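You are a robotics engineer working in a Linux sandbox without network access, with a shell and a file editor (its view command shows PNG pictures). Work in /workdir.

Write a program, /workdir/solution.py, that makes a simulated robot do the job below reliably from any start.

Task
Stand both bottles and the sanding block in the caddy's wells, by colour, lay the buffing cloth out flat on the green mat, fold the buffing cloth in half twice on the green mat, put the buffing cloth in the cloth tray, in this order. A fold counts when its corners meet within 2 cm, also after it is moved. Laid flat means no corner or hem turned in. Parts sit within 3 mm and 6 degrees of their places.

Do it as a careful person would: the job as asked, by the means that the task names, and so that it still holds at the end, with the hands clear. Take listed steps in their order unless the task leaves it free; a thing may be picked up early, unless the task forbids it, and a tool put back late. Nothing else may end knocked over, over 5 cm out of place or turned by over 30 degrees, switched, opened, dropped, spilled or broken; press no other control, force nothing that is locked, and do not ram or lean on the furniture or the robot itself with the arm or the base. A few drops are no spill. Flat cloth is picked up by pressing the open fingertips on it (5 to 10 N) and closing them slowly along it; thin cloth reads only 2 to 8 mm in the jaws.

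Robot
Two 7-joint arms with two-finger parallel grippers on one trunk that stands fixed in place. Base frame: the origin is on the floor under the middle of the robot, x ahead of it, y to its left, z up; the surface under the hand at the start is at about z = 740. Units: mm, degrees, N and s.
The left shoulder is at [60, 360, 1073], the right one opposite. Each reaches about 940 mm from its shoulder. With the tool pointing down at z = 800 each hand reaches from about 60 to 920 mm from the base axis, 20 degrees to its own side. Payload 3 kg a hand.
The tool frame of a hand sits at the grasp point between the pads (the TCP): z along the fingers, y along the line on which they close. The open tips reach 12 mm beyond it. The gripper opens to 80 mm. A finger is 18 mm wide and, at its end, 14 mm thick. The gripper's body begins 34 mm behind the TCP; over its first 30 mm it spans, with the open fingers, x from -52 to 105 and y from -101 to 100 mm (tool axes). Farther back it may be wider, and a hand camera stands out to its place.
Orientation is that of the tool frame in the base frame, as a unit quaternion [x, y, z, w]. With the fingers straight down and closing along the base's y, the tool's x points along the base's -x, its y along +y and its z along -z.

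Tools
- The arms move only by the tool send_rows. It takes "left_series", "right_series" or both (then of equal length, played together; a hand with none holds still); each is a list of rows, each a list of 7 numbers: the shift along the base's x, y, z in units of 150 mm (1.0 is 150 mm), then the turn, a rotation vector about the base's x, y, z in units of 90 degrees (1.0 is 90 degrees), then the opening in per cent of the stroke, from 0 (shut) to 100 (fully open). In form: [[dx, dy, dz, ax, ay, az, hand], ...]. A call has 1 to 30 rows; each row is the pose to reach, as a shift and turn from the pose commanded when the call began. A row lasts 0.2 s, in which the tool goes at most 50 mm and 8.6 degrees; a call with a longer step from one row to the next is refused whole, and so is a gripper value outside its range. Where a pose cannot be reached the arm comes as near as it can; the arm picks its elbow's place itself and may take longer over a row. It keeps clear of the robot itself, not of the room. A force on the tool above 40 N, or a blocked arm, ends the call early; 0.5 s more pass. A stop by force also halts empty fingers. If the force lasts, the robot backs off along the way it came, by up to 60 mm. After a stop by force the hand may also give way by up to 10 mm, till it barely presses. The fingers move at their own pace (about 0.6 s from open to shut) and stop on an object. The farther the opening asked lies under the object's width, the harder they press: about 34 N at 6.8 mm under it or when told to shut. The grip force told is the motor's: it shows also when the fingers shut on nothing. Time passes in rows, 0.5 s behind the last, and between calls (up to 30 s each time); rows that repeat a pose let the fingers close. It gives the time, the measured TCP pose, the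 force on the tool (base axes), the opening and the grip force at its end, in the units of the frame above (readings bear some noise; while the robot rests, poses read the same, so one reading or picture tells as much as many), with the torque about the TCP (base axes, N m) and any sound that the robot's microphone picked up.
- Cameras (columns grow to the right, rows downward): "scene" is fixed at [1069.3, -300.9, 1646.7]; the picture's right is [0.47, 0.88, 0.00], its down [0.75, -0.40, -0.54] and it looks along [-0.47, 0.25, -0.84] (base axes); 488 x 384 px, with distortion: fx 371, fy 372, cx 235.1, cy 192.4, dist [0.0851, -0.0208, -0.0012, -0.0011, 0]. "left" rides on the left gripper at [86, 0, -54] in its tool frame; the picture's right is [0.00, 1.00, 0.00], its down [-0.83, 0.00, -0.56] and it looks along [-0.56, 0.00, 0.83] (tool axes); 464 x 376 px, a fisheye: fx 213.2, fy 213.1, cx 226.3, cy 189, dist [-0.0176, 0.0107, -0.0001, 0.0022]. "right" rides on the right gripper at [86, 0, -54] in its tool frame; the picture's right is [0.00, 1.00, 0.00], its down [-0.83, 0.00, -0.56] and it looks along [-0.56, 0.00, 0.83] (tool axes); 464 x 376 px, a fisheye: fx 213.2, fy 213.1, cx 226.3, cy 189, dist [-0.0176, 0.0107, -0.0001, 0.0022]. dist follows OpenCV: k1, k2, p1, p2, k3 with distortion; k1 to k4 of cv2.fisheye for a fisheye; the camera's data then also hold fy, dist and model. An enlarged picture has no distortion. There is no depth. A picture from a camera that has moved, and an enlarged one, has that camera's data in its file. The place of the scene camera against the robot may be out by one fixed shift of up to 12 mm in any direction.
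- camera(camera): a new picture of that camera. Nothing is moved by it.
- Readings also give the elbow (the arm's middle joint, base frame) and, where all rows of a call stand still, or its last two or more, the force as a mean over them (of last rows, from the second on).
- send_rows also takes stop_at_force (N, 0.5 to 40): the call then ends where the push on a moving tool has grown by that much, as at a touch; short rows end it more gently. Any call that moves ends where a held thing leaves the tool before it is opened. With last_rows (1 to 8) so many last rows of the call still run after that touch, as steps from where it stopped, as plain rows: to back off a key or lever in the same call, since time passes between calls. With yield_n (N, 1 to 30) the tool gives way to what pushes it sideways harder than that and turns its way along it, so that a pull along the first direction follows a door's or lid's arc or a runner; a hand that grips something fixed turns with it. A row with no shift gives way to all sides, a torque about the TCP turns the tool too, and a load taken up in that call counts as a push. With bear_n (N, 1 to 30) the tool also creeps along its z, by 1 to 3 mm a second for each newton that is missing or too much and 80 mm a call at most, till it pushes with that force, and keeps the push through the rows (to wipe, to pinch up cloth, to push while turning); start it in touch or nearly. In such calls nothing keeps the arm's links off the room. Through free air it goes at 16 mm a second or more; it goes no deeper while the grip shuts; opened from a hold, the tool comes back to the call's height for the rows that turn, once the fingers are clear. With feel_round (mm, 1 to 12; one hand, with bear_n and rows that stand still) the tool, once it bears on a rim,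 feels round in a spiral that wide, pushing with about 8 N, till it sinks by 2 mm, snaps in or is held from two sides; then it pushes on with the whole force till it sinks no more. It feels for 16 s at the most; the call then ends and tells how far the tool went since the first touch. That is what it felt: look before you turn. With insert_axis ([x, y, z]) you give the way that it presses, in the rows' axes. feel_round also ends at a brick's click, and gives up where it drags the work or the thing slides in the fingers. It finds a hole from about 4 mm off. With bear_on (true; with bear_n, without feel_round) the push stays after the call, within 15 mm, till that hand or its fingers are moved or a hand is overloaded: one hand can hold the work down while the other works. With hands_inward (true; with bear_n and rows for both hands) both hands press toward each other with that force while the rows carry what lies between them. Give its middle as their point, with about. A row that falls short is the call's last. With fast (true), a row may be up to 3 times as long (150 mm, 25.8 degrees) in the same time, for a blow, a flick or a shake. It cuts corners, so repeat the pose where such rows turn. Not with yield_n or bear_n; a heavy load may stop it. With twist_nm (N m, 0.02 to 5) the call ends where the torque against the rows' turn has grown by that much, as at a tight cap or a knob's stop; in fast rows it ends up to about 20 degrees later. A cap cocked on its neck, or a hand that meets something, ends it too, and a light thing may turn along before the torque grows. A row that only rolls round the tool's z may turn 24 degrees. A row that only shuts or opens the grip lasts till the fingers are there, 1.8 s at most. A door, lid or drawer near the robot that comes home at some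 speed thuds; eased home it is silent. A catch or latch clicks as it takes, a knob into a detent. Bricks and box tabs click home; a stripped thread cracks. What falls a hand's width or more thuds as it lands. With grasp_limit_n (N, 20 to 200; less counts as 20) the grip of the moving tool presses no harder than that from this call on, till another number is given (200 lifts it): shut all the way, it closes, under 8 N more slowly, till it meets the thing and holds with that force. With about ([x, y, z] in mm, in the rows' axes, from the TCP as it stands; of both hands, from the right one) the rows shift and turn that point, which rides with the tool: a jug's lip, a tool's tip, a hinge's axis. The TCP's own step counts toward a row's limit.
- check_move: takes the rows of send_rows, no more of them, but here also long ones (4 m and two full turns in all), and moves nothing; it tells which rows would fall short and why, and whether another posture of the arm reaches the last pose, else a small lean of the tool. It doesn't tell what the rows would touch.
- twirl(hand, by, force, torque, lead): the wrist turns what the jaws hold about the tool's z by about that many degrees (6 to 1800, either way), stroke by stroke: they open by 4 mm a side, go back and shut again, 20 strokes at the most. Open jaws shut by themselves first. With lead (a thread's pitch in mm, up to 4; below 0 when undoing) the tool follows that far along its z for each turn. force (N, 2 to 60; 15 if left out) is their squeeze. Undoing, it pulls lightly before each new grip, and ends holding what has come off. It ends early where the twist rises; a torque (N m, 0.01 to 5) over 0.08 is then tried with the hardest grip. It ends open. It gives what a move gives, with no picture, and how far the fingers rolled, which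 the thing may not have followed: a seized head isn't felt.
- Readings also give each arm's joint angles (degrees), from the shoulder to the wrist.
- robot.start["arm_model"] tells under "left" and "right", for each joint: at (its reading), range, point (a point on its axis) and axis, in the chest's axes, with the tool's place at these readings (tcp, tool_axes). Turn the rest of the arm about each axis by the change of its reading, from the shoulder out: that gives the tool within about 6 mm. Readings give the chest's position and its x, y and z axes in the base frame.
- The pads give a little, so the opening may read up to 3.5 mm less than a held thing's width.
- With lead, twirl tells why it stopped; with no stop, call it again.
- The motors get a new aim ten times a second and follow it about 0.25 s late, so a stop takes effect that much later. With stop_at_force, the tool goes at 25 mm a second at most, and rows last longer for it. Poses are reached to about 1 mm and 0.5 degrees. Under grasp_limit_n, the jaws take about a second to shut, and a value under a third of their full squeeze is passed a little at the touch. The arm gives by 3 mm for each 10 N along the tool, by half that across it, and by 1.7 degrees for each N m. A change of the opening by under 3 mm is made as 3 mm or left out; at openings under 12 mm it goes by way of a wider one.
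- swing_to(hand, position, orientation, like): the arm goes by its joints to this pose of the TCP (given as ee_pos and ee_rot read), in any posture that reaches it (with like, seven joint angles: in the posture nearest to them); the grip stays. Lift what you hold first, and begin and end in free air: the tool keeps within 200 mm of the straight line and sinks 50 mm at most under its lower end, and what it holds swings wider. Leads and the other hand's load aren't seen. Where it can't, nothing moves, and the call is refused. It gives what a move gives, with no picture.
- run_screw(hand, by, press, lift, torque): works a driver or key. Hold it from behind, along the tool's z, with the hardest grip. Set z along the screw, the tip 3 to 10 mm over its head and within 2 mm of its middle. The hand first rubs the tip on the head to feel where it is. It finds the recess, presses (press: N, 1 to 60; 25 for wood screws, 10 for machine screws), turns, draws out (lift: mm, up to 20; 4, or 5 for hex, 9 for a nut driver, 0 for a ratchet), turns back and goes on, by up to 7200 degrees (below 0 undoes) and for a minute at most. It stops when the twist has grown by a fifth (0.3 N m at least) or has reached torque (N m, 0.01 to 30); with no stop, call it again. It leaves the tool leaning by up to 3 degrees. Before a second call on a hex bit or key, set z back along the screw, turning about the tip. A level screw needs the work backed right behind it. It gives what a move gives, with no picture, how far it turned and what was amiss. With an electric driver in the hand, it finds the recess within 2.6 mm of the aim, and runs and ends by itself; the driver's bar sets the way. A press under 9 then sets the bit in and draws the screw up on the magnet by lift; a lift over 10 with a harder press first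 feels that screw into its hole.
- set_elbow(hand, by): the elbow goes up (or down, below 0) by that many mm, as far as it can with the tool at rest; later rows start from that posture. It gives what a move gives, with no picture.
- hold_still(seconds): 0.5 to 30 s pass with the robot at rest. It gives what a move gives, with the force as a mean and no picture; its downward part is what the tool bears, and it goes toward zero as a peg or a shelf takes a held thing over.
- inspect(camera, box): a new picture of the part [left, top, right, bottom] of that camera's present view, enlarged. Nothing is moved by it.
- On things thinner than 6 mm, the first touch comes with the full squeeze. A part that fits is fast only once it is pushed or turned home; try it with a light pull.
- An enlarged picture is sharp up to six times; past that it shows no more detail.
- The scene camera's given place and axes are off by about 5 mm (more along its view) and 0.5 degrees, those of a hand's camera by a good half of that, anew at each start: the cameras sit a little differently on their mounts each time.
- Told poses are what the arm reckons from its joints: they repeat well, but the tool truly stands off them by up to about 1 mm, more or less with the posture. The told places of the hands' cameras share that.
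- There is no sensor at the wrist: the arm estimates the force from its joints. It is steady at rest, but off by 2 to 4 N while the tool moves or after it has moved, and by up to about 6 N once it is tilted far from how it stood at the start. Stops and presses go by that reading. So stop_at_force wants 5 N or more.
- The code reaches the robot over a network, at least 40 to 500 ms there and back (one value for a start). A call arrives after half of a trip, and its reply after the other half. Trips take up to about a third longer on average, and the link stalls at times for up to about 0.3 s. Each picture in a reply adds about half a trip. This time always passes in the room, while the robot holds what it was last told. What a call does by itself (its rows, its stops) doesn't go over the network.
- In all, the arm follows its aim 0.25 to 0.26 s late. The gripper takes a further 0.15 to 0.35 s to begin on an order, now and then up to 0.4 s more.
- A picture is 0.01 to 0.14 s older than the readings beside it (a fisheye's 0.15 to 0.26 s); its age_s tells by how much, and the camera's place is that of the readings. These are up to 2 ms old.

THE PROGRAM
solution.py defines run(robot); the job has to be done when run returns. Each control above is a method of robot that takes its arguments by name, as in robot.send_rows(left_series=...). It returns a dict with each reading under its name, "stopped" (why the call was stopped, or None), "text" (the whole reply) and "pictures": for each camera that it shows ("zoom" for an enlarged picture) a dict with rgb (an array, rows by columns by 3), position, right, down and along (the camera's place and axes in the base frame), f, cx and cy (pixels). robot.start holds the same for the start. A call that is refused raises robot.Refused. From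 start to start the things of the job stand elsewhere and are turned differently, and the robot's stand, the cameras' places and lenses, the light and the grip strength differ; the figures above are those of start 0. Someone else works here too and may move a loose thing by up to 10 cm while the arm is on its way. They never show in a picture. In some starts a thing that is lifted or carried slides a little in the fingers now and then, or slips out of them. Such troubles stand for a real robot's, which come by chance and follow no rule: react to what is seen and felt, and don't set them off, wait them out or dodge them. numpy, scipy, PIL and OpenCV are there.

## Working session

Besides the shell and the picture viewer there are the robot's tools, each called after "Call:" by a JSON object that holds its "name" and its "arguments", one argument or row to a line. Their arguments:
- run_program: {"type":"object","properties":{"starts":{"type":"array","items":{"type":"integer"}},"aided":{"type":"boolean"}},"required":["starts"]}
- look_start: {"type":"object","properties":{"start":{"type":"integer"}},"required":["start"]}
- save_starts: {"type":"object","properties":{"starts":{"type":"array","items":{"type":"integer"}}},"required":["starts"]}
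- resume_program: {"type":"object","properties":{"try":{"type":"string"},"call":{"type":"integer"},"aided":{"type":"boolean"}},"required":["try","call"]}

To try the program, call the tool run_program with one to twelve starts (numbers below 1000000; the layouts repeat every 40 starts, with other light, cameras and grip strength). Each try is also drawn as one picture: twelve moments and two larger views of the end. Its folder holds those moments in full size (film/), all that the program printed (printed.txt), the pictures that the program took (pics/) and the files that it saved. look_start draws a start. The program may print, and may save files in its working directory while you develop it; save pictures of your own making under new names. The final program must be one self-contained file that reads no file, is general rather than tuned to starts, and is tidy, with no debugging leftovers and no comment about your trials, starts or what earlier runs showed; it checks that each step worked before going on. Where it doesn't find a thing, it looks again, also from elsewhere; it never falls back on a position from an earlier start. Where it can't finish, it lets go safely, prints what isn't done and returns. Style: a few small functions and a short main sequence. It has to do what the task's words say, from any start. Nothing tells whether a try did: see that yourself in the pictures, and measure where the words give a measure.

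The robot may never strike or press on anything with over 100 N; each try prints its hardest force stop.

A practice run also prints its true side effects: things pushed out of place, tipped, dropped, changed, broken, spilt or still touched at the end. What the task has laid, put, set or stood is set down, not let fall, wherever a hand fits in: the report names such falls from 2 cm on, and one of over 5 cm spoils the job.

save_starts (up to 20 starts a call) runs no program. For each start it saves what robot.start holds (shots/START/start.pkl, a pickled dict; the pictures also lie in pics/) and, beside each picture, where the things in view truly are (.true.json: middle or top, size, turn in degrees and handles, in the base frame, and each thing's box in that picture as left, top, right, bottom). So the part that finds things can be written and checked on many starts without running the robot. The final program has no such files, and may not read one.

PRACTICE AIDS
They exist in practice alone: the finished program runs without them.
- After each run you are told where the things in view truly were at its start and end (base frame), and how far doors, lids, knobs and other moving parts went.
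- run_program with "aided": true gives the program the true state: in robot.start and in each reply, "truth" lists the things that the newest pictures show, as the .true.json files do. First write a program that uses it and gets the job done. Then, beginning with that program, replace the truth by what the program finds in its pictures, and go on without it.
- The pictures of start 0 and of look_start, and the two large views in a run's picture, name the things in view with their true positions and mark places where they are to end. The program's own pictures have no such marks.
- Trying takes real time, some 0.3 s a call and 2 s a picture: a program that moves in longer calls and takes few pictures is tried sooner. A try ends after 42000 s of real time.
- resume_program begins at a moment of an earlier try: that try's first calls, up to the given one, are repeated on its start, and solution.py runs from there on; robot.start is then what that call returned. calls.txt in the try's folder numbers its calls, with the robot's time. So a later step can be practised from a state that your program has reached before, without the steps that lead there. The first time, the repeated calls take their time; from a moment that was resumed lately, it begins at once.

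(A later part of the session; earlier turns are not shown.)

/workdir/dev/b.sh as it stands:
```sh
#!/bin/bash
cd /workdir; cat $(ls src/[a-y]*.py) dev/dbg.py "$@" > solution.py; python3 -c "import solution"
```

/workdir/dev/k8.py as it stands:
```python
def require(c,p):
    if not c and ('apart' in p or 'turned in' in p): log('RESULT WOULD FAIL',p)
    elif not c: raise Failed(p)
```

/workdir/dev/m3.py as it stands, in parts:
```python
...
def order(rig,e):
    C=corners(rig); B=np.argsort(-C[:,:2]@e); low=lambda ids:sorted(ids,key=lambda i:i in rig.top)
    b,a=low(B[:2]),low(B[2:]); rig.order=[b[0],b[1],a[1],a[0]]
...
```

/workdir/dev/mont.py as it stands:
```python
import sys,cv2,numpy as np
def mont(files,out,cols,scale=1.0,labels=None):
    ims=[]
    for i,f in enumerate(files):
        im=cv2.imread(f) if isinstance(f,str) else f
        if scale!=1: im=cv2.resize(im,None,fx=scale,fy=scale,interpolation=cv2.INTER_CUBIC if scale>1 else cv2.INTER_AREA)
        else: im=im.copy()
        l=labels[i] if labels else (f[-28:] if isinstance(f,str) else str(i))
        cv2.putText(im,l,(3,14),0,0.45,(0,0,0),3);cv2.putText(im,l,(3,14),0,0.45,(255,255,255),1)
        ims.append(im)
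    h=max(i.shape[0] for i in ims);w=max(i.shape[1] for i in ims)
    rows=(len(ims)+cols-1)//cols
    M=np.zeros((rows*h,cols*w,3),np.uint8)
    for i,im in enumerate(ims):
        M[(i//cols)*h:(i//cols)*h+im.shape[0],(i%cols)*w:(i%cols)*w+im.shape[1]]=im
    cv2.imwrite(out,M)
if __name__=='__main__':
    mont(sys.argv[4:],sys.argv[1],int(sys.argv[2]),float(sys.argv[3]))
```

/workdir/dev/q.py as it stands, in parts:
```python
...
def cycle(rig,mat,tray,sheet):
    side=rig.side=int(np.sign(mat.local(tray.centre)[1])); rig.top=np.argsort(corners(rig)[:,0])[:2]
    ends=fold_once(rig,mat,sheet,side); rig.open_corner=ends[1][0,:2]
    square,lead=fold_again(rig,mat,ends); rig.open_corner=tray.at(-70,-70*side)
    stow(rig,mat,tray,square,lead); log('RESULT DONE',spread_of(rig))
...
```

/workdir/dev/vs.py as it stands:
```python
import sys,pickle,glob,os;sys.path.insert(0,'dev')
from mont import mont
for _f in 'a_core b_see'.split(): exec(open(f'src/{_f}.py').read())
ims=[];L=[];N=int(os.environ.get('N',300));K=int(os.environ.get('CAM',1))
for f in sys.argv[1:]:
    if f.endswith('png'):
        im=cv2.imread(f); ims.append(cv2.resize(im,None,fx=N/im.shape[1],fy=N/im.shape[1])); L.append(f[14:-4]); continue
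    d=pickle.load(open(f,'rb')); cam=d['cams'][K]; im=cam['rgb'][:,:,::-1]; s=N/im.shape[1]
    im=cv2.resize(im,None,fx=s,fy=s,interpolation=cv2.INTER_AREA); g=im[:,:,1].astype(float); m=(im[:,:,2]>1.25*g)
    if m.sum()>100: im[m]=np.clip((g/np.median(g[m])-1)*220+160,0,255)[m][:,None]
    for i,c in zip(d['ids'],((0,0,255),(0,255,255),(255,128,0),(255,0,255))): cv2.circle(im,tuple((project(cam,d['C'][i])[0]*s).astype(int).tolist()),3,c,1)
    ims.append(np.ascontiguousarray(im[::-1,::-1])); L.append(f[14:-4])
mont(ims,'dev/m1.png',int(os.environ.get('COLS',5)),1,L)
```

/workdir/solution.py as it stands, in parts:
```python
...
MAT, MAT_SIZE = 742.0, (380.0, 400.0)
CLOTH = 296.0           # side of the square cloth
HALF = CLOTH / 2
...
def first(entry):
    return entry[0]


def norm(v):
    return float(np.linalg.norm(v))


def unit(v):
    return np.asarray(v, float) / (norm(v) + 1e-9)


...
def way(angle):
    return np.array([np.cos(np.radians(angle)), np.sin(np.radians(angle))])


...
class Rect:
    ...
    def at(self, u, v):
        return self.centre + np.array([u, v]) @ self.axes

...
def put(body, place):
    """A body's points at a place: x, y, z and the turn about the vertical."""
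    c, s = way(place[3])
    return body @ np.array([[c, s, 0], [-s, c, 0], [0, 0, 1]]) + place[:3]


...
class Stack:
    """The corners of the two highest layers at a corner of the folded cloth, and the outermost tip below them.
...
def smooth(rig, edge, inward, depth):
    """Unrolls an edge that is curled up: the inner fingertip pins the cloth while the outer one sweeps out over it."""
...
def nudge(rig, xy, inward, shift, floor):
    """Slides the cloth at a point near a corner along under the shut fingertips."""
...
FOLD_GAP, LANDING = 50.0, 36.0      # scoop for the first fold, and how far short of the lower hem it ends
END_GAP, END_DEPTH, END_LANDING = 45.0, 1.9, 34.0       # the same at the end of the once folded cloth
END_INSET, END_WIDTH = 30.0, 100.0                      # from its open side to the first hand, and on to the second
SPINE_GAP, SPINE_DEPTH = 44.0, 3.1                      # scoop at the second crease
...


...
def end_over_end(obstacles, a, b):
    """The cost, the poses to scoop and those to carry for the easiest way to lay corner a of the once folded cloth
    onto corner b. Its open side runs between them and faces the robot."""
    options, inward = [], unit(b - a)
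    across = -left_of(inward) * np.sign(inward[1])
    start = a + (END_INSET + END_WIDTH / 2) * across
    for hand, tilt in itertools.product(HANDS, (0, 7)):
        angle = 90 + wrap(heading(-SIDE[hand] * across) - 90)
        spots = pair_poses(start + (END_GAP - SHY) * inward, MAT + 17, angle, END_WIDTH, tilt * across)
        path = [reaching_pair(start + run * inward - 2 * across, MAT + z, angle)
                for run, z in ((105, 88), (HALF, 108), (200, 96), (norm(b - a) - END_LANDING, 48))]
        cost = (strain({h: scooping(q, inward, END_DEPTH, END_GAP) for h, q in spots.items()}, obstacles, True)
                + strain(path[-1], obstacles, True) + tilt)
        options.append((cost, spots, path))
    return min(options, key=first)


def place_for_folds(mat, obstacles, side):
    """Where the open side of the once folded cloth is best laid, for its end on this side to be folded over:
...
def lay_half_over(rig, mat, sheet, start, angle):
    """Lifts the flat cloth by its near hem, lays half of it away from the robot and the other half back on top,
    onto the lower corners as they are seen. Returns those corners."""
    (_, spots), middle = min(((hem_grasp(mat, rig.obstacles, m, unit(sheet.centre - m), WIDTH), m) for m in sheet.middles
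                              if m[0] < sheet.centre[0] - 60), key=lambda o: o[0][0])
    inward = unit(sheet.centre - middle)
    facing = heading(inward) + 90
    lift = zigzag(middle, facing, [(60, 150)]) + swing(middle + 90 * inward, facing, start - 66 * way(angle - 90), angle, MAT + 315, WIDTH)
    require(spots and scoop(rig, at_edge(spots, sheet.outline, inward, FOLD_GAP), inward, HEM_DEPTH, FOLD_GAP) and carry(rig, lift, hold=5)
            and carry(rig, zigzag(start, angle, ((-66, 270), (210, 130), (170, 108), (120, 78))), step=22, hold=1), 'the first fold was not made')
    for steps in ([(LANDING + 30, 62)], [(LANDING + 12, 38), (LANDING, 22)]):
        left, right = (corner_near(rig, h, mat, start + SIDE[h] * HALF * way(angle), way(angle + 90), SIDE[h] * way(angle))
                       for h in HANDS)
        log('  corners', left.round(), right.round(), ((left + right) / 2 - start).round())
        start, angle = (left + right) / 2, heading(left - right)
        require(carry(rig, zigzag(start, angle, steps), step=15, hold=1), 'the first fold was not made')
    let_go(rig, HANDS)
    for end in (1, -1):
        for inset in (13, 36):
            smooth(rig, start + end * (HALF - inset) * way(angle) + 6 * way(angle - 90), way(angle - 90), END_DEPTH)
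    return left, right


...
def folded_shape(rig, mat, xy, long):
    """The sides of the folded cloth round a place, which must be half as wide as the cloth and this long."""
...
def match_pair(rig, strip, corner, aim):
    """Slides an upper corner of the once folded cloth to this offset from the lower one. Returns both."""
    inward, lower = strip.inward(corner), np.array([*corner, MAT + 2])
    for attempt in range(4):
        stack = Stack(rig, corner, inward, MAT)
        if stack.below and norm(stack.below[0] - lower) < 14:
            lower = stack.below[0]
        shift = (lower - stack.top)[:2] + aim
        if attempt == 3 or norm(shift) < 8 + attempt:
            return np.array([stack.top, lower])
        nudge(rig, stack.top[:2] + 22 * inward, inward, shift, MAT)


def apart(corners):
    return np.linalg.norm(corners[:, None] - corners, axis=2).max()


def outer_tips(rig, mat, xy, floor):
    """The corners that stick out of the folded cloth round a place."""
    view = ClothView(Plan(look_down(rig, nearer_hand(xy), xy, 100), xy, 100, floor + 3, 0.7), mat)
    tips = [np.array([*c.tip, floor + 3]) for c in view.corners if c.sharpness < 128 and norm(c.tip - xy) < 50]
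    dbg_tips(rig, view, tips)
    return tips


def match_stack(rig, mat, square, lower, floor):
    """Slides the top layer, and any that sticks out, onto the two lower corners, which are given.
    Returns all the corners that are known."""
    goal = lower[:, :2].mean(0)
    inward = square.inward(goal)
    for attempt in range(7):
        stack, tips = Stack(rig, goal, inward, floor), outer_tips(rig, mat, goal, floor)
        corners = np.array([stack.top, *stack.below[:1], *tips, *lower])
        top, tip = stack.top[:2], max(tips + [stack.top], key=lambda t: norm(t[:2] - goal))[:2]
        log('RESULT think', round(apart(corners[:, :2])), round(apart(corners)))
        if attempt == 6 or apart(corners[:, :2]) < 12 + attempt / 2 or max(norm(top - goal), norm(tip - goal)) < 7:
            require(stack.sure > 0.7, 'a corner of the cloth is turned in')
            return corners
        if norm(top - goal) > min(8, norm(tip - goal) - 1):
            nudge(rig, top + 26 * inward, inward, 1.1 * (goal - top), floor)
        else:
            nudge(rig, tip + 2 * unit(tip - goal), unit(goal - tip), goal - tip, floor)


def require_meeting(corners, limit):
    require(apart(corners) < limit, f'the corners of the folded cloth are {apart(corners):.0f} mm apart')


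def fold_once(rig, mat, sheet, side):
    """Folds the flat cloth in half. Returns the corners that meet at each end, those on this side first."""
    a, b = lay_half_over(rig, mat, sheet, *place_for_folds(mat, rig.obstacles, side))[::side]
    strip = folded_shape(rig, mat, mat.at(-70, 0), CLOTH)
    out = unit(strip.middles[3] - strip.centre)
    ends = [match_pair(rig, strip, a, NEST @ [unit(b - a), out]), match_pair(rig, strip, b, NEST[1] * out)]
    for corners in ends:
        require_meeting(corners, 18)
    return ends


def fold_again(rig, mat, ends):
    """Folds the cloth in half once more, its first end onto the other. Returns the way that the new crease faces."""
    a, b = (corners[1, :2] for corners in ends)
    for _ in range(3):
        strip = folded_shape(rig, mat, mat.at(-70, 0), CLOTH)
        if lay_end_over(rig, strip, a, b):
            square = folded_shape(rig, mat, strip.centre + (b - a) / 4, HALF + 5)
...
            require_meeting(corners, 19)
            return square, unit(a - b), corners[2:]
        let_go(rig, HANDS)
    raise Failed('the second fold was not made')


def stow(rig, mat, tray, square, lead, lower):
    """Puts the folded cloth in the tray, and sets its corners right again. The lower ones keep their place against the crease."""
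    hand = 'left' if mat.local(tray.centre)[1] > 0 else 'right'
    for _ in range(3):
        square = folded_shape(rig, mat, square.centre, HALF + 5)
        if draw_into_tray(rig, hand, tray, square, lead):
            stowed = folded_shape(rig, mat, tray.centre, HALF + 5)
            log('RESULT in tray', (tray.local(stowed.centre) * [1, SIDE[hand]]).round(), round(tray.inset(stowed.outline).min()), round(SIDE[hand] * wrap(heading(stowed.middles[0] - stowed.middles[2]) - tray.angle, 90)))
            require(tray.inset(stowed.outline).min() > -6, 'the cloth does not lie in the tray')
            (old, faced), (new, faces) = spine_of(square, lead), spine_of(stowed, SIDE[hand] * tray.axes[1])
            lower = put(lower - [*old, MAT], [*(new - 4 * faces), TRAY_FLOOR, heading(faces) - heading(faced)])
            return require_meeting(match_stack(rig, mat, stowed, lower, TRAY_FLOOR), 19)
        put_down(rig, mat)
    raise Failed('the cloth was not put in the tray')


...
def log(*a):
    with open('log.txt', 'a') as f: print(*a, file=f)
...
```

View /workdir/dev/m1.png

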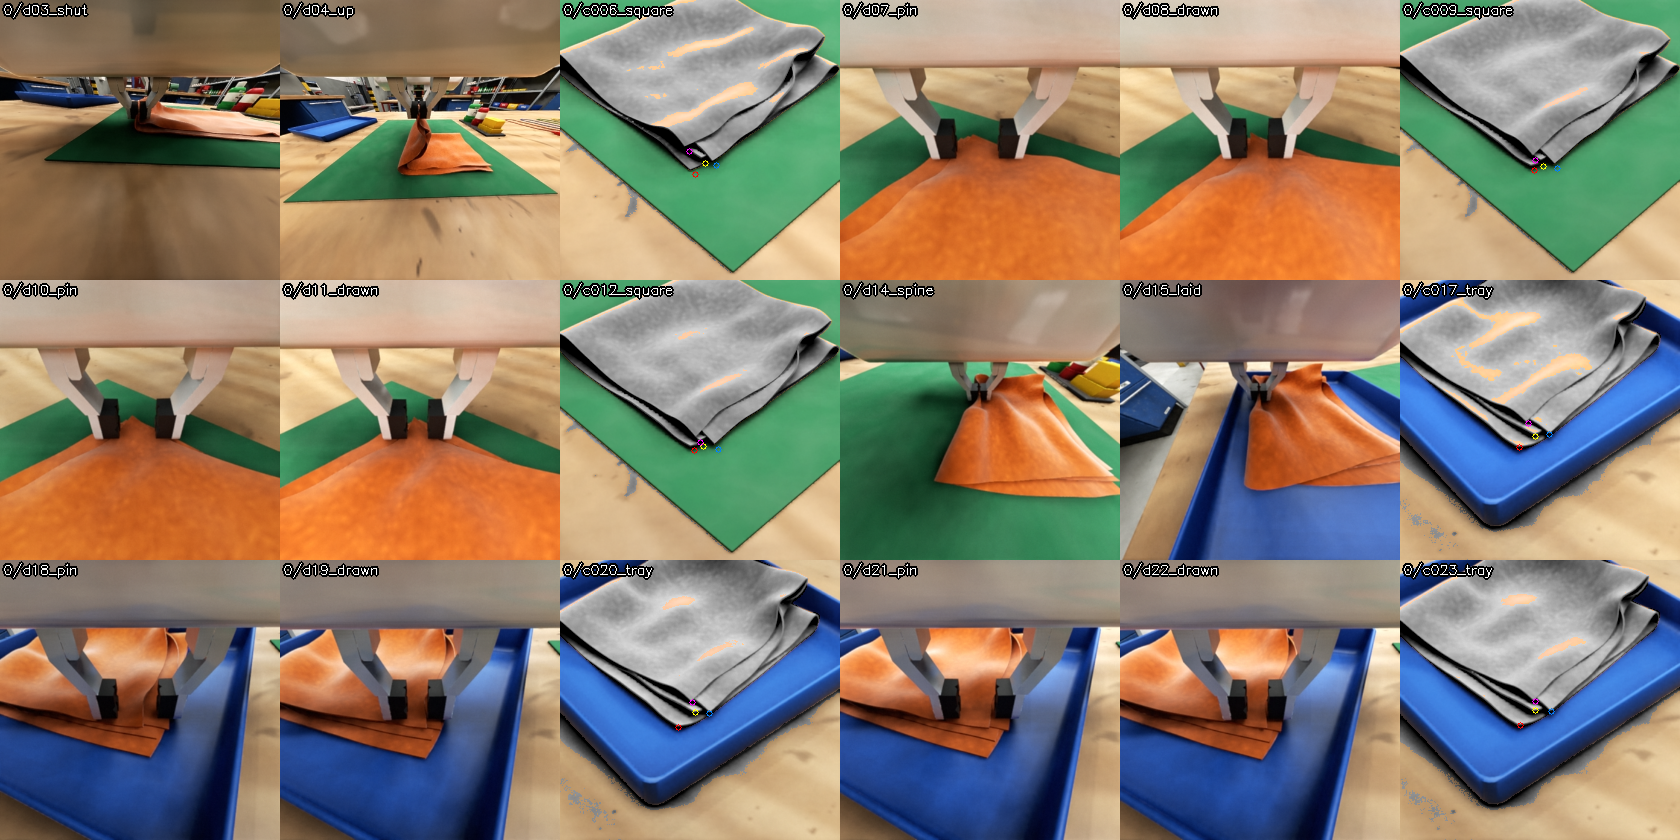

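```bash
cd /workdir; cat > /tmp/e3.py <<'EOF'
import sys; sys.path.insert(0,'dev'); from ed import *
sub('g_fold',"45.0, 1.9, 34.0 ","45.0, 1.9, 44.0 ")
sub('g_fold',"start + run * inward - 2 * across","start + run * inward + 2 * across")
sub('g_fold',"NEST = np.array([9.0, 2.0])         # the inner layer gains this much in the second fold, along the first crease and across\n",
"""NEST = 14.0                         # the inner layer gains this much in the second fold
SHEAR = np.array([[1], [0.7], [0.2], [0]])              # how far the four layers follow a sliding finger
""")
fn('g_fold','match_stack','''def tracked(expected, top, tips):
    """The four corners, from the top one down: each tip that is seen replaces the nearest expected one."""
    corners = np.array([top, expected[1] + SHEAR[1] * (top - expected[0]), *expected[2:]])
    tips = np.array([t for i, t in enumerate(tips) if all(norm((t - other)[:2]) > 5.5 for other in [top, *tips[:i]])]).reshape(-1, 3)
    found = dict(zip(*optimize.linear_sum_assignment(((corners[1:, None, :2] - tips[:, :2]) ** 2).sum(2))))
    for i, k in found.items():
        if i and 3 - i not in found:
            corners[4 - i] += 0.6 * (tips[k] - corners[1 + i])
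        corners[1 + i] = tips[k]
    return corners


def match_stack(rig, mat, square, corners, floor):
    """Slides the upper layers at the open corner onto the lower ones. Takes and returns the four corners, the top one first."""
    inward = square.inward(corners[3, :2])
    for attempt in range(5):
        stack = Stack(rig, corners[3, :2], inward, floor)
        corners = tracked(corners, stack.top, outer_tips(rig, mat, corners[3, :2], floor) + stack.below)
        shift = min(np.mgrid[-30:31:2, -30:31:2, :1].reshape(3, -1).T, key=lambda s: apart((corners + SHEAR * s)[:, :2]) + 0.2 * norm(s))
        dbg_think(rig, corners, shift)
        if attempt == 4 or (apart(corners[:, :2]) < 11 + attempt or norm(shift) < 4) and (attempt or apart(corners) < 15):
            require(stack.sure > 0.7, 'a corner of the cloth is turned in')
            return corners
        nudge(rig, stack.top[:2] + 24 * inward, inward, 1.15 * shift[:2] - inward, floor)
        corners = corners + SHEAR * shift
''')
fn('g_fold','fold_once','''def fold_once(rig, mat, sheet, side):
    """Folds the flat cloth in half. Returns the corners that meet at each end, those on this side first."""
    a, b = lay_half_over(rig, mat, sheet, *place_for_folds(mat, rig.obstacles, side))[::side]
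    strip = folded_shape(rig, mat, mat.at(-70, 0), CLOTH)
    out = 2 * unit(strip.middles[3] - strip.centre)
    ends = [match_pair(rig, strip, a, NEST * unit(b - a) + out), match_pair(rig, strip, b, out)]
    for corners in ends:
        require_meeting(corners, 19)
    return ends
''')
sub('g_fold',"norm(shift) < 8 + attempt:","norm(shift) < 6 + 1.5 * attempt:")
sub('g_fold','''            corners = match_stack(rig, mat, square, ends[1], MAT)
''','''            corners = match_stack(rig, mat, square, ends[1][[0, 0, 0, 1]], MAT)
''')
sub('g_fold',"unit(a - b), corners[2:]","unit(a - b), corners")
sub('g_fold',"def stow(rig, mat, tray, square, lead, lower):","def stow(rig, mat, tray, square, lead, corners):")
sub('g_fold',"lower = put(lower - [*old","corners = put(corners - [*old")
sub('g_fold',"stowed, lower, TRAY","stowed, corners, TRAY")
sub('g_fold','''way(angle - 90), way(angle - 90), END_DEPTH)
''','''way(angle - 90), way(angle - 90), END_DEPTH)
        smooth(rig, start + end * (HALF - 6) * way(angle) + 18 * way(angle - 90), -end * way(angle), END_DEPTH)
''')
EOF
python3 /tmp/e3.py; cat >> dev/q.py <<'EOF'
def dbg_think(rig,c,shift):
    C=corners(rig)[rig.order[::-1]]; E=(c-C)[:,:2]; E=E-np.median(E,0)
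    log('RESULT think',f'{apart(c[:,:2]):.0f}/{apart(c):.0f}',' '.join(f'e{"tshb"[i]}{norm(E[i]):.0f}' for i in range(4) if norm(E[i])>6))
EOF
cat > dev/r.sh <<'EOF'
#!/bin/bash
for d in runs/$1_start*; do echo -n "== ${d#*start} $(grep -c '  -> ' $d/log.txt)r "; grep -E 'RESULT (flat|strip|fold2|square|think|tray|FAILED|DONE)' $d/log.txt | sed -e 's/RESULT //' -e 's/ | given.*//' -e 's/flat.* \(0\.[0-9]*\|1\.0\) .* call \([0-9]*\).*/F\1/' -e 's/strip//' -e 's/square/SQ/' -e 's/^tray/T/' -e 's/think /~/' -e 's/fold2 [a-z]* [0-9]*/f/; s/ @.*//' -e 's/ real.*//' | cut -c1-70 | tr '\n' ';' | sed -e 's/ *;/;/g; s/;~/~/g'; echo; done
EOF
dev/b.sh dev/q.py dev/k8.py; python3 -c "
from solution import *
print(tracked(np.array([[0,0,5],[5,0,4],[0,0,3],[0,0,1.]]),np.array([-5,0,6.]),[np.array([0,10,2.])]),tracked(np.zeros((4,3)),np.ones(3),[]))"
```

```text
[[-5.   0.   6. ]
 [ 1.5  0.   4.7]
 [ 0.  10.   2. ]
 [ 0.   6.   0.4]] [[1.  1.  1. ]
 [0.7 0.7 0.7]
 [0.  0.  0. ]
 [0.  0.  0. ]]
```

Call:
{"name": "run_program", "arguments": {
  "starts": [3,6,7,9,10,11,13,18,19,40,41,44],
  "aided": true
}}

```text
start 3: the program ran to its end; ended at 746 s after 328 calls; force stops 1, the hardest at 50 N; side effects: none; picture: runs/170_start3/film.png
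truly, at the start (base frame, mm): polish bottle middle [803.0, -377.0, 790.0], turned 156.0 degrees; sealant bottle middle [525.0, -371.0, 786.0], turned -92.0 degrees; sanding block middle [627.0, -382.0, 763.0], turned -106.0 degrees; buffing cloth middle [662.0, -13.0, 762.0], its own corners [[716.0, -37.0, 743.0], [752.0, 25.0, 758.0], [599.0, -42.0, 743.0], [603.0, -103.0, 747.0]], 23% lying open; green mat top [650.0, -18.0, 742.0], turned 93.0 degrees; cloth tray top [747.0, 351.0, 744.0], turned 92.0 degrees; wiring chart middle [407.0, -824.0, 930.0], turned 93.0 degrees; right lamp cluster middle [559.0, -609.0, 804.0], turned 93.0 degrees; breakout box middle [562.0, -815.0, 786.0], turned 93.0 degrees; cloth tray middle [747.0, 351.0, 752.0], turned 92.0 degrees
truly, at the end (base frame, mm): polish bottle middle [798.0, -280.0, 798.0], turned 118.0 degrees; sealant bottle middle [740.0, -283.0, 794.0], turned -74.0 degrees; sanding block middle [678.0, -287.0, 771.0], turned -177.0 degrees; buffing cloth middle [759.0, 365.0, 748.0], its own corners [[697.0, 287.0, 745.0], [694.0, 291.0, 745.0], [698.0, 290.0, 751.0], [699.0, 287.0, 747.0]], 26% lying open; green mat top [650.0, -18.0, 742.0], turned 93.0 degrees; cloth tray top [747.0, 351.0, 744.0], turned 92.0 degrees; right lamp cluster middle [559.0, -609.0, 804.0], turned 93.0 degrees

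start 6: the program ran to its end; ended at 673 s after 259 calls; force stops 0; side effects: none; picture: runs/170_start6/film.png
truly, at the start (base frame, mm): polish bottle middle [523.0, 111.0, 790.0], turned 143.0 degrees; sealant bottle middle [874.0, 12.0, 786.0], turned 113.0 degrees; sanding block middle [604.0, 213.0, 763.0], turned -174.0 degrees; buffing cloth middle [796.0, -281.0, 759.0], its own corners [[747.0, -244.0, 743.0], [695.0, -300.0, 768.0], [840.0, -295.0, 743.0], [838.0, -186.0, 743.0]], 27% lying open; green mat top [748.0, -235.0, 742.0], turned -104.0 degrees; cloth tray top [692.0, -598.0, 744.0], turned -119.0 degrees; polishing caddy middle [744.0, 44.0, 754.0], turned -14.0 degrees; red test lead middle [787.0, 311.0, 742.0]; red plug middle [897.0, 259.0, 746.0], turned -104.0 degrees
truly, at the end (base frame, mm): polish bottle middle [682.0, 59.0, 798.0], turned 169.0 degrees; sealant bottle middle [739.0, 45.0, 794.0], turned 178.0 degrees; sanding block middle [799.0, 30.0, 771.0], turned -14.0 degrees; buffing cloth middle [660.0, -241.0, 762.0], its own corners [[744.0, -240.0, 743.0], [659.0, -177.0, 743.0], [671.0, -241.0, 743.0], [638.0, -271.0, 772.0]], 21% lying open; green mat top [748.0, -235.0, 742.0], turned -104.0 degrees; cloth tray top [692.0, -598.0, 744.0], turned -119.0 degrees
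The job is not done: time

start 7: the program ran to its end; ended at 859 s after 402 calls; force stops 1, the hardest at 40 N; side effects: none; picture: runs/170_start7/film.png
truly, at the start (base frame, mm): polish bottle middle [906.0, -379.0, 790.0], turned 58.0 degrees; sealant bottle middle [674.0, -315.0, 786.0], turned 119.0 degrees; sanding block middle [645.0, -244.0, 763.0], turned -7.0 degrees; buffing cloth middle [686.0, 74.0, 761.0], its own corners [[751.0, 57.0, 743.0], [772.0, 139.0, 759.0], [653.0, 61.0, 759.0], [629.0, -25.0, 752.0]], 23% lying open; green mat top [705.0, 66.0, 742.0], turned 96.0 degrees; cloth tray top [700.0, 440.0, 744.0], turned 76.0 degrees; wiring chart middle [498.0, -750.0, 930.0], turned 96.0 degrees; cloth tray middle [700.0, 440.0, 752.0], turned 76.0 degrees; right lamp cluster middle [640.0, -529.0, 804.0], turned 96.0 degrees; breakout box middle [653.0, -734.0, 786.0], turned 96.0 degrees
truly, at the end (base frame, mm): polish bottle middle [864.0, -189.0, 798.0], turned 116.0 degrees; sealant bottle middle [806.0, -195.0, 794.0], turned 98.0 degrees; sanding block middle [745.0, -202.0, 771.0], turned -174.0 degrees; buffing cloth middle [704.0, 459.0, 749.0], its own corners [[618.0, 416.0, 753.0], [618.0, 408.0, 745.0], [619.0, 407.0, 749.0], [618.0, 411.0, 750.0]], 25% lying open; green mat top [705.0, 66.0, 742.0], turned 96.0 degrees; cloth tray top [700.0, 440.0, 744.0], turned 76.0 degrees; wiring chart middle [498.0, -750.0, 930.0], turned 96.0 degrees; right lamp cluster middle [640.0, -529.0, 804.0], turned 96.0 degrees

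start 9: the program ran to its end; ended at 1120 s after 484 calls; force stops 2, the hardest at 49 N; side effects: none; picture: runs/170_start9/film.png
truly, at the start (base frame, mm): polish bottle middle [442.0, 392.0, 790.0], turned 20.0 degrees; sealant bottle middle [742.0, 475.0, 786.0], turned -79.0 degrees; sanding block middle [531.0, 466.0, 763.0], turned 99.0 degrees; buffing cloth middle [697.0, 166.0, 764.0], its own corners [[642.0, 178.0, 743.0], [634.0, 95.0, 753.0], [737.0, 210.0, 743.0], [690.0, 285.0, 751.0]], 21% lying open; green mat top [695.0, 104.0, 742.0], turned -82.0 degrees; cloth tray top [690.0, -249.0, 744.0], turned -79.0 degrees; blue test lead middle [515.0, 725.0, 742.0]; red test lead middle [529.0, 626.0, 742.0]; cloth tray middle [690.0, -249.0, 752.0], turned -79.0 degrees; blue plug middle [629.0, 766.0, 746.0], turned -82.0 degrees; green plug middle [622.0, 816.0, 746.0], turned -82.0 degrees; blue plug middle [636.0, 717.0, 746.0], turned -82.0 degrees
truly, at the end (base frame, mm): polish bottle middle [525.0, 353.0, 798.0], turned 10.0 degrees; sealant bottle middle [583.0, 361.0, 794.0], turned -44.0 degrees; sanding block middle [646.0, 370.0, 771.0], turned 8.0 degrees; buffing cloth middle [695.0, -258.0, 749.0], its own corners [[617.0, -190.0, 746.0], [617.0, -196.0, 745.0], [616.0, -206.0, 745.0], [616.0, -218.0, 760.0]], 27% lying open; green mat top [695.0, 104.0, 742.0], turned -82.0 degrees; cloth tray top [690.0, -249.0, 744.0], turned -79.0 degrees

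start 10: the program ran to its end; ended at 963 s after 422 calls; force stops 1, the hardest at 53 N; side effects: none; picture: runs/170_start10/film.png
truly, at the start (base frame, mm): polish bottle middle [723.0, -358.0, 790.0], turned -23.0 degrees; sealant bottle middle [512.0, -224.0, 786.0], turned -68.0 degrees; sanding block middle [518.0, -330.0, 763.0], turned 68.0 degrees; buffing cloth middle [532.0, 72.0, 763.0], its own corners [[583.0, 62.0, 743.0], [606.0, 138.0, 762.0], [506.0, 39.0, 754.0], [528.0, -27.0, 746.0]], 21% lying open; green mat top [627.0, 96.0, 742.0], turned 87.0 degrees; cloth tray top [695.0, 418.0, 744.0], turned 85.0 degrees; polishing caddy middle [680.0, -178.0, 754.0], turned 177.0 degrees; red plug middle [568.0, -417.0, 746.0], turned 87.0 degrees; right lamp cluster middle [466.0, -481.0, 804.0], turned 87.0 degrees; red plug middle [565.0, -467.0, 746.0], turned 87.0 degrees; red test lead middle [685.0, -449.0, 742.0]; blue plug middle [562.0, -517.0, 746.0], turned 87.0 degrees; cloth tray middle [695.0, 418.0, 752.0], turned 85.0 degrees; blue test lead middle [679.0, -549.0, 742.0]; blue plug middle [559.0, -566.0, 746.0], turned 87.0 degrees; green plug middle [556.0, -616.0, 746.0], turned 87.0 degrees
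truly, at the end (base frame, mm): polish bottle middle [743.0, -183.0, 798.0], turned -43.0 degrees; sealant bottle middle [686.0, -178.0, 794.0], turned -70.0 degrees; sanding block middle [623.0, -174.0, 771.0], turned 176.0 degrees; buffing cloth middle [710.0, 411.0, 750.0], its own corners [[637.0, 350.0, 746.0], [640.0, 348.0, 755.0], [659.0, 322.0, 747.0], [661.0, 334.0, 764.0]], 27% lying open; green mat top [627.0, 96.0, 742.0], turned 87.0 degrees; cloth tray top [695.0, 418.0, 744.0], turned 85.0 degrees; right lamp cluster middle [466.0, -481.0, 804.0], turned 87.0 degrees; wiring chart middle [290.0, -675.0, 930.0], turned 87.0 degrees

start 11: the program ran to its end; ended at 931 s after 413 calls; force stops 0; side effects: none; picture: runs/170_start11/film.png
truly, at the start (base frame, mm): polish bottle middle [938.0, -283.0, 790.0], turned -44.0 degrees; sealant bottle middle [469.0, -95.0, 786.0], turned 95.0 degrees; sanding block middle [856.0, -231.0, 763.0], turned -79.0 degrees; buffing cloth middle [661.0, 138.0, 764.0], its own corners [[701.0, 85.0, 743.0], [754.0, 136.0, 759.0], [579.0, 119.0, 743.0], [617.0, 55.0, 746.0]], 23% lying open; green mat top [698.0, 151.0, 742.0], turned 88.0 degrees; cloth tray top [759.0, 524.0, 744.0], turned 113.0 degrees; wiring chart middle [382.0, -629.0, 930.0], turned 88.0 degrees; breakout box middle [537.0, -635.0, 786.0], turned 88.0 degrees; left lamp cluster middle [539.0, -840.0, 804.0], turned 88.0 degrees; green plug middle [646.0, -563.0, 746.0], turned 88.0 degrees; right lamp cluster middle [552.0, -430.0, 804.0], turned 88.0 degrees; blue plug middle [648.0, -513.0, 746.0], turned 88.0 degrees; blue plug middle [649.0, -463.0, 746.0], turned 88.0 degrees; cloth tray middle [759.0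, 524.0, 752.0], turned 113.0 degrees; red plug middle [651.0, -413.0, 746.0], turned 88.0 degrees
truly, at the end (base frame, mm): polish bottle middle [820.0, -123.0, 798.0], turned 22.0 degrees; sealant bottle middle [762.0, -122.0, 794.0], turned -13.0 degrees; sanding block middle [701.0, -120.0, 771.0], turned -2.0 degrees; buffing cloth middle [766.0, 539.0, 750.0], its own corners [[729.0, 439.0, 745.0], [741.0, 454.0, 762.0], [760.0, 443.0, 755.0], [740.0, 447.0, 749.0]], 26% lying open; green mat top [698.0, 151.0, 742.0], turned 88.0 degrees; cloth tray top [759.0, 524.0, 744.0], turned 113.0 degrees; wiring chart middle [382.0, -629.0, 930.0], turned 88.0 degrees; right lamp cluster middle [552.0, -430.0, 804.0], turned 88.0 degrees

start 13: the program ran to its end; ended at 912 s after 329 calls; force stops 1, the hardest at 49 N; side effects: none; picture: runs/170_start13/film.png
truly, at the start (base frame, mm): polish bottle middle [783.0, -376.0, 790.0], turned 135.0 degrees; sealant bottle middle [525.0, -263.0, 786.0], turned -147.0 degrees; sanding block middle [701.0, -372.0, 763.0], turned 3.0 degrees; buffing cloth middle [554.0, -41.0, 761.0], its own corners [[608.0, -46.0, 743.0], [618.0, 29.0, 766.0], [522.0, -80.0, 743.0], [559.0, -147.0, 748.0]], 23% lying open; green mat top [638.0, 34.0, 742.0], turned 88.0 degrees; cloth tray top [811.0, 352.0, 744.0], turned 83.0 degrees; polishing caddy middle [700.0, -238.0, 754.0], turned 178.0 degrees; red plug middle [594.0, -480.0, 746.0], turned 88.0 degrees; right lamp cluster middle [494.0, -546.0, 804.0], turned 88.0 degrees; red test lead middle [712.0, -508.0, 742.0]; red plug middle [593.0, -530.0, 746.0], turned 88.0 degrees; blue plug middle [591.0, -579.0, 746.0], turned 88.0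 degrees; cloth tray middle [811.0, 352.0, 752.0], turned 83.0 degrees; blue test lead middle [709.0, -608.0, 742.0]
truly, at the end (base frame, mm): polish bottle middle [762.0, -239.0, 798.0], turned 146.0 degrees; sealant bottle middle [704.0, -237.0, 794.0], turned -165.0 degrees; sanding block middle [642.0, -235.0, 771.0], turned -2.0 degrees; buffing cloth middle [652.0, 30.0, 744.0], its own corners [[788.0, -118.0, 743.0], [501.0, -89.0, 746.0], [516.0, 184.0, 746.0], [810.0, 156.0, 743.0]], 97% lying open; green mat top [638.0, 34.0, 742.0], turned 88.0 degrees; cloth tray top [811.0, 352.0, 744.0], turned 83.0 degrees; right lamp cluster middle [494.0, -546.0, 804.0], turned 88.0 degrees; wiring chart middle [324.0, -746.0, 930.0], turned 88.0 degrees
The job is not done: time

start 18: the program ran to its end; ended at 784 s after 345 calls; force stops 1, the hardest at 53 N; side effects: none; picture: runs/170_start18/film.png
truly, at the start (base frame, mm): polish bottle middle [940.0, -252.0, 790.0], turned -38.0 degrees; sealant bottle middle [683.0, -404.0, 786.0], turned -77.0 degrees; sanding block middle [752.0, -359.0, 763.0], turned 88.0 degrees; buffing cloth middle [674.0, 37.0, 765.0], its own corners [[719.0, -6.0, 743.0], [745.0, 62.0, 767.0], [589.0, 20.0, 743.0], [618.0, -48.0, 757.0]], 22% lying open; green mat top [653.0, 34.0, 742.0], turned 97.0 degrees; cloth tray top [626.0, 388.0, 744.0], turned 98.0 degrees; cloth tray middle [626.0, 388.0, 752.0], turned 98.0 degrees; polishing caddy middle [754.0, -226.0, 754.0], turned -173.0 degrees; red plug middle [684.0, -481.0, 746.0], turned 97.0 degrees; right lamp cluster middle [595.0, -562.0, 804.0], turned 97.0 degrees; red plug middle [690.0, -531.0, 746.0], turned 97.0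 degrees; red test lead middle [805.0, -492.0, 742.0]; blue plug middle [696.0, -580.0, 746.0], turned 97.0 degrees; blue plug middle [701.0, -630.0, 746.0], turned 97.0 degrees; blue test lead middle [817.0, -592.0, 742.0]
truly, at the end (base frame, mm): polish bottle middle [816.0, -219.0, 798.0], turned -100.0 degrees; sealant bottle middle [759.0, -225.0, 794.0], turned 7.0 degrees; sanding block middle [696.0, -233.0, 771.0], turned 6.0 degrees; buffing cloth middle [635.0, 401.0, 749.0], its own corners [[583.0, 319.0, 754.0], [581.0, 314.0, 749.0], [586.0, 315.0, 746.0], [581.0, 317.0, 745.0]], 26% lying open; green mat top [653.0, 34.0, 742.0], turned 97.0 degrees; cloth tray top [626.0, 388.0, 744.0], turned 98.0 degrees; right lamp cluster middle [595.0, -562.0, 804.0], turned 97.0 degrees

start 19: the program ran to its end; ended at 1003 s after 461 calls; force stops 1, the hardest at 54 N; side effects: none; picture: runs/170_start19/film.png
truly, at the start (base frame, mm): polish bottle middle [782.0, -337.0, 790.0], turned -44.0 degrees; sealant bottle middle [570.0, -417.0, 786.0], turned 25.0 degrees; sanding block middle [668.0, -325.0, 763.0], turned -177.0 degrees; buffing cloth middle [602.0, 72.0, 761.0], its own corners [[646.0, 25.0, 743.0], [697.0, 83.0, 753.0], [543.0, 54.0, 743.0], [544.0, -17.0, 744.0]], 23% lying open; green mat top [613.0, 19.0, 742.0], turned 89.0 degrees; cloth tray top [669.0, 390.0, 744.0], turned 82.0 degrees; cloth tray middle [669.0, 390.0, 752.0], turned 82.0 degrees; polishing caddy middle [678.0, -252.0, 754.0], turned 179.0 degrees; right lamp cluster middle [476.0, -564.0, 804.0], turned 89.0 degrees; red plug middle [575.0, -496.0, 746.0], turned 89.0 degrees
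truly, at the end (base frame, mm): polish bottle middle [740.0, -253.0, 798.0], turned -43.0 degrees; sealant bottle middle [681.0, -252.0, 794.0], turned -3.0 degrees; sanding block middle [619.0, -251.0, 771.0], turned 179.0 degrees; buffing cloth middle [680.0, 397.0, 748.0], its own corners [[601.0, 335.0, 746.0], [606.0, 343.0, 759.0], [611.0, 330.0, 759.0], [613.0, 340.0, 747.0]], 26% lying open; green mat top [613.0, 19.0, 742.0], turned 89.0 degrees; cloth tray top [669.0, 390.0, 744.0], turned 82.0 degrees; right lamp cluster middle [476.0, -564.0, 804.0], turned 89.0 degrees

start 40: the program ran to its end; ended at 853 s after 370 calls; force stops 1, the hardest at 48 N; side effects: none; picture: runs/170_start40/film.png
truly, at the start (base frame, mm): polish bottle middle [852.0, -316.0, 790.0], turned -155.0 degrees; sealant bottle middle [525.0, -319.0, 786.0], turned 58.0 degrees; sanding block middle [676.0, -437.0, 763.0], turned -91.0 degrees; buffing cloth middle [568.0, 45.0, 763.0], its own corners [[608.0, -19.0, 743.0], [663.0, 52.0, 767.0], [519.0, 28.0, 743.0], [504.0, -41.0, 753.0]], 22% lying open; green mat top [609.0, -15.0, 742.0], turned 90.0 degrees; cloth tray top [691.0, 353.0, 744.0], turned 73.0 degrees; polishing caddy middle [680.0, -285.0, 754.0], turned -180.0 degrees; right lamp cluster middle [485.0, -601.0, 804.0], turned 90.0 degrees; red plug middle [583.0, -530.0, 746.0], turned 90.0 degrees; red plug middle [583.0, -580.0, 746.0], turned 90.0 degrees; red test lead middle [702.0, -555.0, 742.0]; blue plug middle [583.0, -630.0, 746.0], turned 90.0 degrees
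truly, at the end (base frame, mm): polish bottle middle [743.0, -285.0, 798.0], turned -46.0 degrees; sealant bottle middle [684.0, -284.0, 794.0], turned 20.0 degrees; sanding block middle [623.0, -284.0, 771.0], turned 0.0 degrees; buffing cloth middle [698.0, 359.0, 750.0], its own corners [[614.0, 309.0, 748.0], [607.0, 314.0, 748.0], [613.0, 318.0, 755.0], [615.0, 302.0, 753.0]], 26% lying open; green mat top [609.0, -15.0, 742.0], turned 90.0 degrees; cloth tray top [691.0, 353.0, 744.0], turned 73.0 degrees; right lamp cluster middle [485.0, -601.0, 804.0], turned 90.0 degrees

start 41: the program ran to its end; ended at 736 s after 367 calls; force stops 0; side effects: none; picture: runs/170_start41/film.png
truly, at the start (base frame, mm): polish bottle middle [469.0, 362.0, 790.0], turned 165.0 degrees; sealant bottle middle [713.0, 391.0, 786.0], turned 54.0 degrees; sanding block middle [623.0, 385.0, 763.0], turned 14.0 degrees; buffing cloth middle [671.0, 63.0, 763.0], its own corners [[608.0, 92.0, 746.0], [598.0, 2.0, 760.0], [725.0, 95.0, 743.0], [688.0, 166.0, 743.0]], 23% lying open; green mat top [676.0, 39.0, 742.0], turned -90.0 degrees; cloth tray top [654.0, -304.0, 744.0], turned -100.0 degrees; polishing caddy middle [609.0, 310.0, 754.0], turned 0.0 degrees; red test lead middle [590.0, 580.0, 742.0]; red plug middle [709.0, 554.0, 746.0], turned -90.0 degrees; red plug middle [709.0, 604.0, 746.0], turned -90.0 degrees; cloth tray middle [654.0, -304.0, 752.0], turned -100.0 degrees; right lamp cluster middle [807.0, 623.0, 804.0], turned -90.0 degrees; blue test lead middle [591.0, 680.0, 742.0]; blue plug middle [709.0, 654.0, 746.0], turned -90.0 degrees; blue plug middle [710.0, 704.0, 746.0], turned -90.0 degrees
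truly, at the end (base frame, mm): polish bottle middle [546.0, 311.0, 798.0], turned -178.0 degrees; sealant bottle middle [605.0, 309.0, 794.0], turned 127.0 degrees; sanding block middle [666.0, 310.0, 771.0], turned -1.0 degrees; buffing cloth middle [666.0, -300.0, 749.0], its own corners [[620.0, -214.0, 746.0], [617.0, -216.0, 745.0], [620.0, -214.0, 749.0], [634.0, -203.0, 745.0]], 26% lying open; green mat top [676.0, 39.0, 742.0], turned -90.0 degrees; cloth tray top [654.0, -304.0, 744.0], turned -100.0 degrees

start 44: the program ran to its end; ended at 1200 s after 496 calls; force stops 0; side effects: none; picture: runs/170_start44/film.png
truly, at the start (base frame, mm): polish bottle middle [500.0, 271.0, 790.0], turned -180.0 degrees; sealant bottle middle [717.0, 332.0, 786.0], turned 171.0 degrees; sanding block middle [834.0, 325.0, 763.0], turned 152.0 degrees; buffing cloth middle [665.0, 28.0, 765.0], its own corners [[630.0, 94.0, 743.0], [582.0, 19.0, 763.0], [744.0, 19.0, 743.0], [751.0, 83.0, 754.0]], 23% lying open; green mat top [695.0, -17.0, 742.0], turned -94.0 degrees; cloth tray top [596.0, -376.0, 744.0], turned -103.0 degrees; blue test lead middle [651.0, 629.0, 742.0]; cloth tray middle [596.0, -376.0, 752.0], turned -103.0 degrees; red test lead middle [644.0, 529.0, 742.0]
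truly, at the end (base frame, mm): polish bottle middle [580.0, 265.0, 798.0], turned -158.0 degrees; sealant bottle middle [638.0, 260.0, 794.0], turned 175.0 degrees; sanding block middle [700.0, 252.0, 771.0], turned -5.0 degrees; buffing cloth middle [605.0, -377.0, 751.0], its own corners [[540.0, -298.0, 745.0], [561.0, -295.0, 745.0], [555.0, -341.0, 750.0], [568.0, -303.0, 745.0]], 27% lying open; green mat top [695.0, -17.0, 742.0], turned -94.0 degrees; cloth tray top [596.0, -376.0, 744.0], turned -103.0 degrees
```

```bash
cd /workdir; dev/r.sh 170
```

```text
== 10 6r F0.95;A 5,-12,9;A 11,2,8;B -12,-14,3;B -1,-2,9;B -4,3,9;f 2.7 3.8 30;SQ -5,-0,10 -5,-5,9 -18,-17,31 =25/40~18/27 et8 es6;SQ -1,3,7 -2,-1,7 0,-1,21 =4/21~16/17 et9 eb8;SQ -0,4,5 8,-3,6 12,-4,20 =14/23~5/16 et9 eh9 eb8;T -3,-2,8 10,-12,7 -10,-15,22 =20/28~34/34 et9 es21 eh8 eb22;T 2,-3,9 29,-20,1 18,-23,18 =36/36~36/36 es19 eb45;DONE (36, 36);
== 11 5r F0.96;A 2,-3,6;A 8,1,8;B -6,-7,4;f 2.6 2.9 30;SQ -5,-7,3 9,-18,10 -6,-21,20 =22/30~26/29 et10 eh11;SQ -5,-7,3 12,-19,9 -3,-22,15 =22/27~24/27 et8 eh10;T -2,-15,4 11,-32,11 -7,-32,17 =33/37~36/36 et12;T -2,-13,4 11,-29,10 -8,-18,17 =31/33~35/35 et9;DONE (31, 33);
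== 13 6r FAILED time;
== 18 3r F1.0;A 6,-12,5;A 14,1,5;B -5,-7,0;B 0,-1,2;f 2.5 2.7 30;SQ -0,-4,2 -11,6,2 -13,2,7 =14/15~12/14;SQ 1,-5,1 -2,3,2 -3,-1,8 =8/9~5/11;T 3,-3,1 -0,2,2 -9,1,9 =13/15~15/16;T 3,-4,1 3,1,4 -2,-2,9 =5/9~7/9;DONE (5, 9);
== 19 6r F0.98;A 5,-8,0;A 11,-1,5;B -18,-19,-3;B -17,-3,4;B 0,-13,0;f 2.4 11.3 30;SQ -2,-12,0 2,-9,17 -7,-15,20 =17/26~20/26 es9 eh11;SQ 0,-9,1 11,-2,11 7,4,16 =14/21~11/18 eh11;T -4,-12,1 4,-10,15 -11,-4,13 =17/19~13/19 eh13;T -6,-11,1 4,-10,13 -8,-4,13 =14/17~12/17 eh13;DONE (14, 17);
== 3 4r F0.95;A 3,-6,6;A 9,-0,7;B -8,-5,-1;B -2,-0,2;f 2.7 3.0 30;SQ -3,-4,2 -0,2,0 -10,4,7 =11/13~10/12 es6;T -1,-4,2 1,-7,3 -9,-8,8 =12/15~15/15;T 4,-3,0 4,-5,2 1,-4,6 =6/7~6/9;DONE (6, 7);
== 40 5r F0.97;A -2,-18,-2;A 13,-4,2;B -3,-12,-1;B -1,-4,2;f 2.6 3.8 30;SQ -1,-7,0 5,-9,6 -7,-6,6 =12/12~8/13 es9;T -1,-8,0 -1,-10,5 -23,-2,3 =23/23~22/23 es18;T 3,-8,0 9,-11,5 -6,-5,7 =16/16~12/22 et13 es8;DONE (16, 16);
== 41 3r F0.97;A 0,-13,-2;A 14,-1,1;B -2,-13,6;B 1,-2,3;f 2.9 2.5 30;SQ 1,-3,2 -6,-13,7 -17,-18,8 =25/26~24/26;SQ 1,-2,1 1,-6,4 -7,2,5 =11/11~10/11;T 1,-2,1 -0,-6,4 -17,4,4 =20/20~24/24 es7 eh6;T 3,-2,1 17,-13,0 3,-2,4 =21/21~20/20 eh7;DONE (21, 21);
== 44 7r F0.98;A -4,-14,12;A -18,13,6;B -21,20,2;B -0,6,0;f 2.0 2.6 30;SQ -10,22,0 -9,-2,7 -59,-29,6 =70/70~52/53 et31 es16 eb11;SQ -6,29,-2 -0,11,1 -51,-6,7 =57/58~37/38 et27 es21 eb12;SQ -6,30,-2 2,14,0 -50,8,8 =52/53~25/26 et26 es20 eb14;SQ -6,30,-2 4,14,0 -50,10,7 =53/54~25/26 et27 es21 eb12;SQ -6,30,-2 5,14,0 -49,8,8 =54/55~27/27 et25 es23 eb14;T -3,28,0 -1,9,5 -65,3,5 =68/68~39/40 et29 es25 eb7;T -2,29,0 3,11,0 -47,11,6 =50/51~35/35 et22 es23 eh9 eb9;T -2,28,0 6,9,0 -40,4,5 =46/47~33/33 et22 es22 eh9 eb9;DONE (46, 47);
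== 6 13r FAILED time;
== 7 4r F0.98;A 4,0,2;A 7,1,1;B 2,-8,4;B 2,1,5;f 2.8 3.1 30;SQ 0,-4,5 5,-5,5 -3,-7,9 =8/12~10/10 es6 eh6;T 1,-1,5 -6,-3,6 -16,-4,9 =17/18~16/17;T 1,-1,4 -3,1,5 -8,2,8 =9/11~8/10 eb6;DONE (9, 11);
== 9 7r F0.98;A 13,7,-2;A 16,5,-1;B 2,-8,1;B -1,0,1;f 2.5 2.9 30;SQ -2,-3,2 5,-11,8 -10,-22,21 =24/32~22/24;SQ -2,-2,2 7,-9,2 -7,-12,18 =14/23~22/22 eh9 eb7;SQ -2,-2,2 5,-4,2 -17,1,17 =22/27~18/29 et16 eb13;SQ -3,-3,2 -1,-7,2 -21,-2,17 =22/27~18/19 eb8;SQ -3,-3,2 7,-6,2 -14,-1,15 =22/26~21/22 es8 eh11 eb8;T -1,-2,2 7,-14,4 -20,-12,17 =27/30~24/30 et17 eh6 eb15;T -1,-2,2 4,-11,3 -29,-6,16 =33/35~39/40 et6 es12 eh16 eb6;T 16,-9,0 27,-21,0 5,-18,15 =34/34~35/35 et9;T 10,-2,0 16,-7,0 -9,-4,16 =25/30~27/27 es9 eb6;T 10,-2,0 16,-3,1 -12,2,15 =28/31~27/30 es9;DONE (28, 31);
```

```bash
cd /workdir; L=""; for s in 10 11 44 9; do d=runs/170_start$s; L="$L $(ls $d/c*_strip.pkl | head -1) $(ls $d/c*_strip.pkl | sed -n 3p) $d/d*_shut.png $(ls $d/c*_square.pkl | head -1) $(ls $d/c*_square.pkl | tail -1)"; done; N=300 COLS=5 python3 dev/vs.py $L
```

```text
(no output)
```

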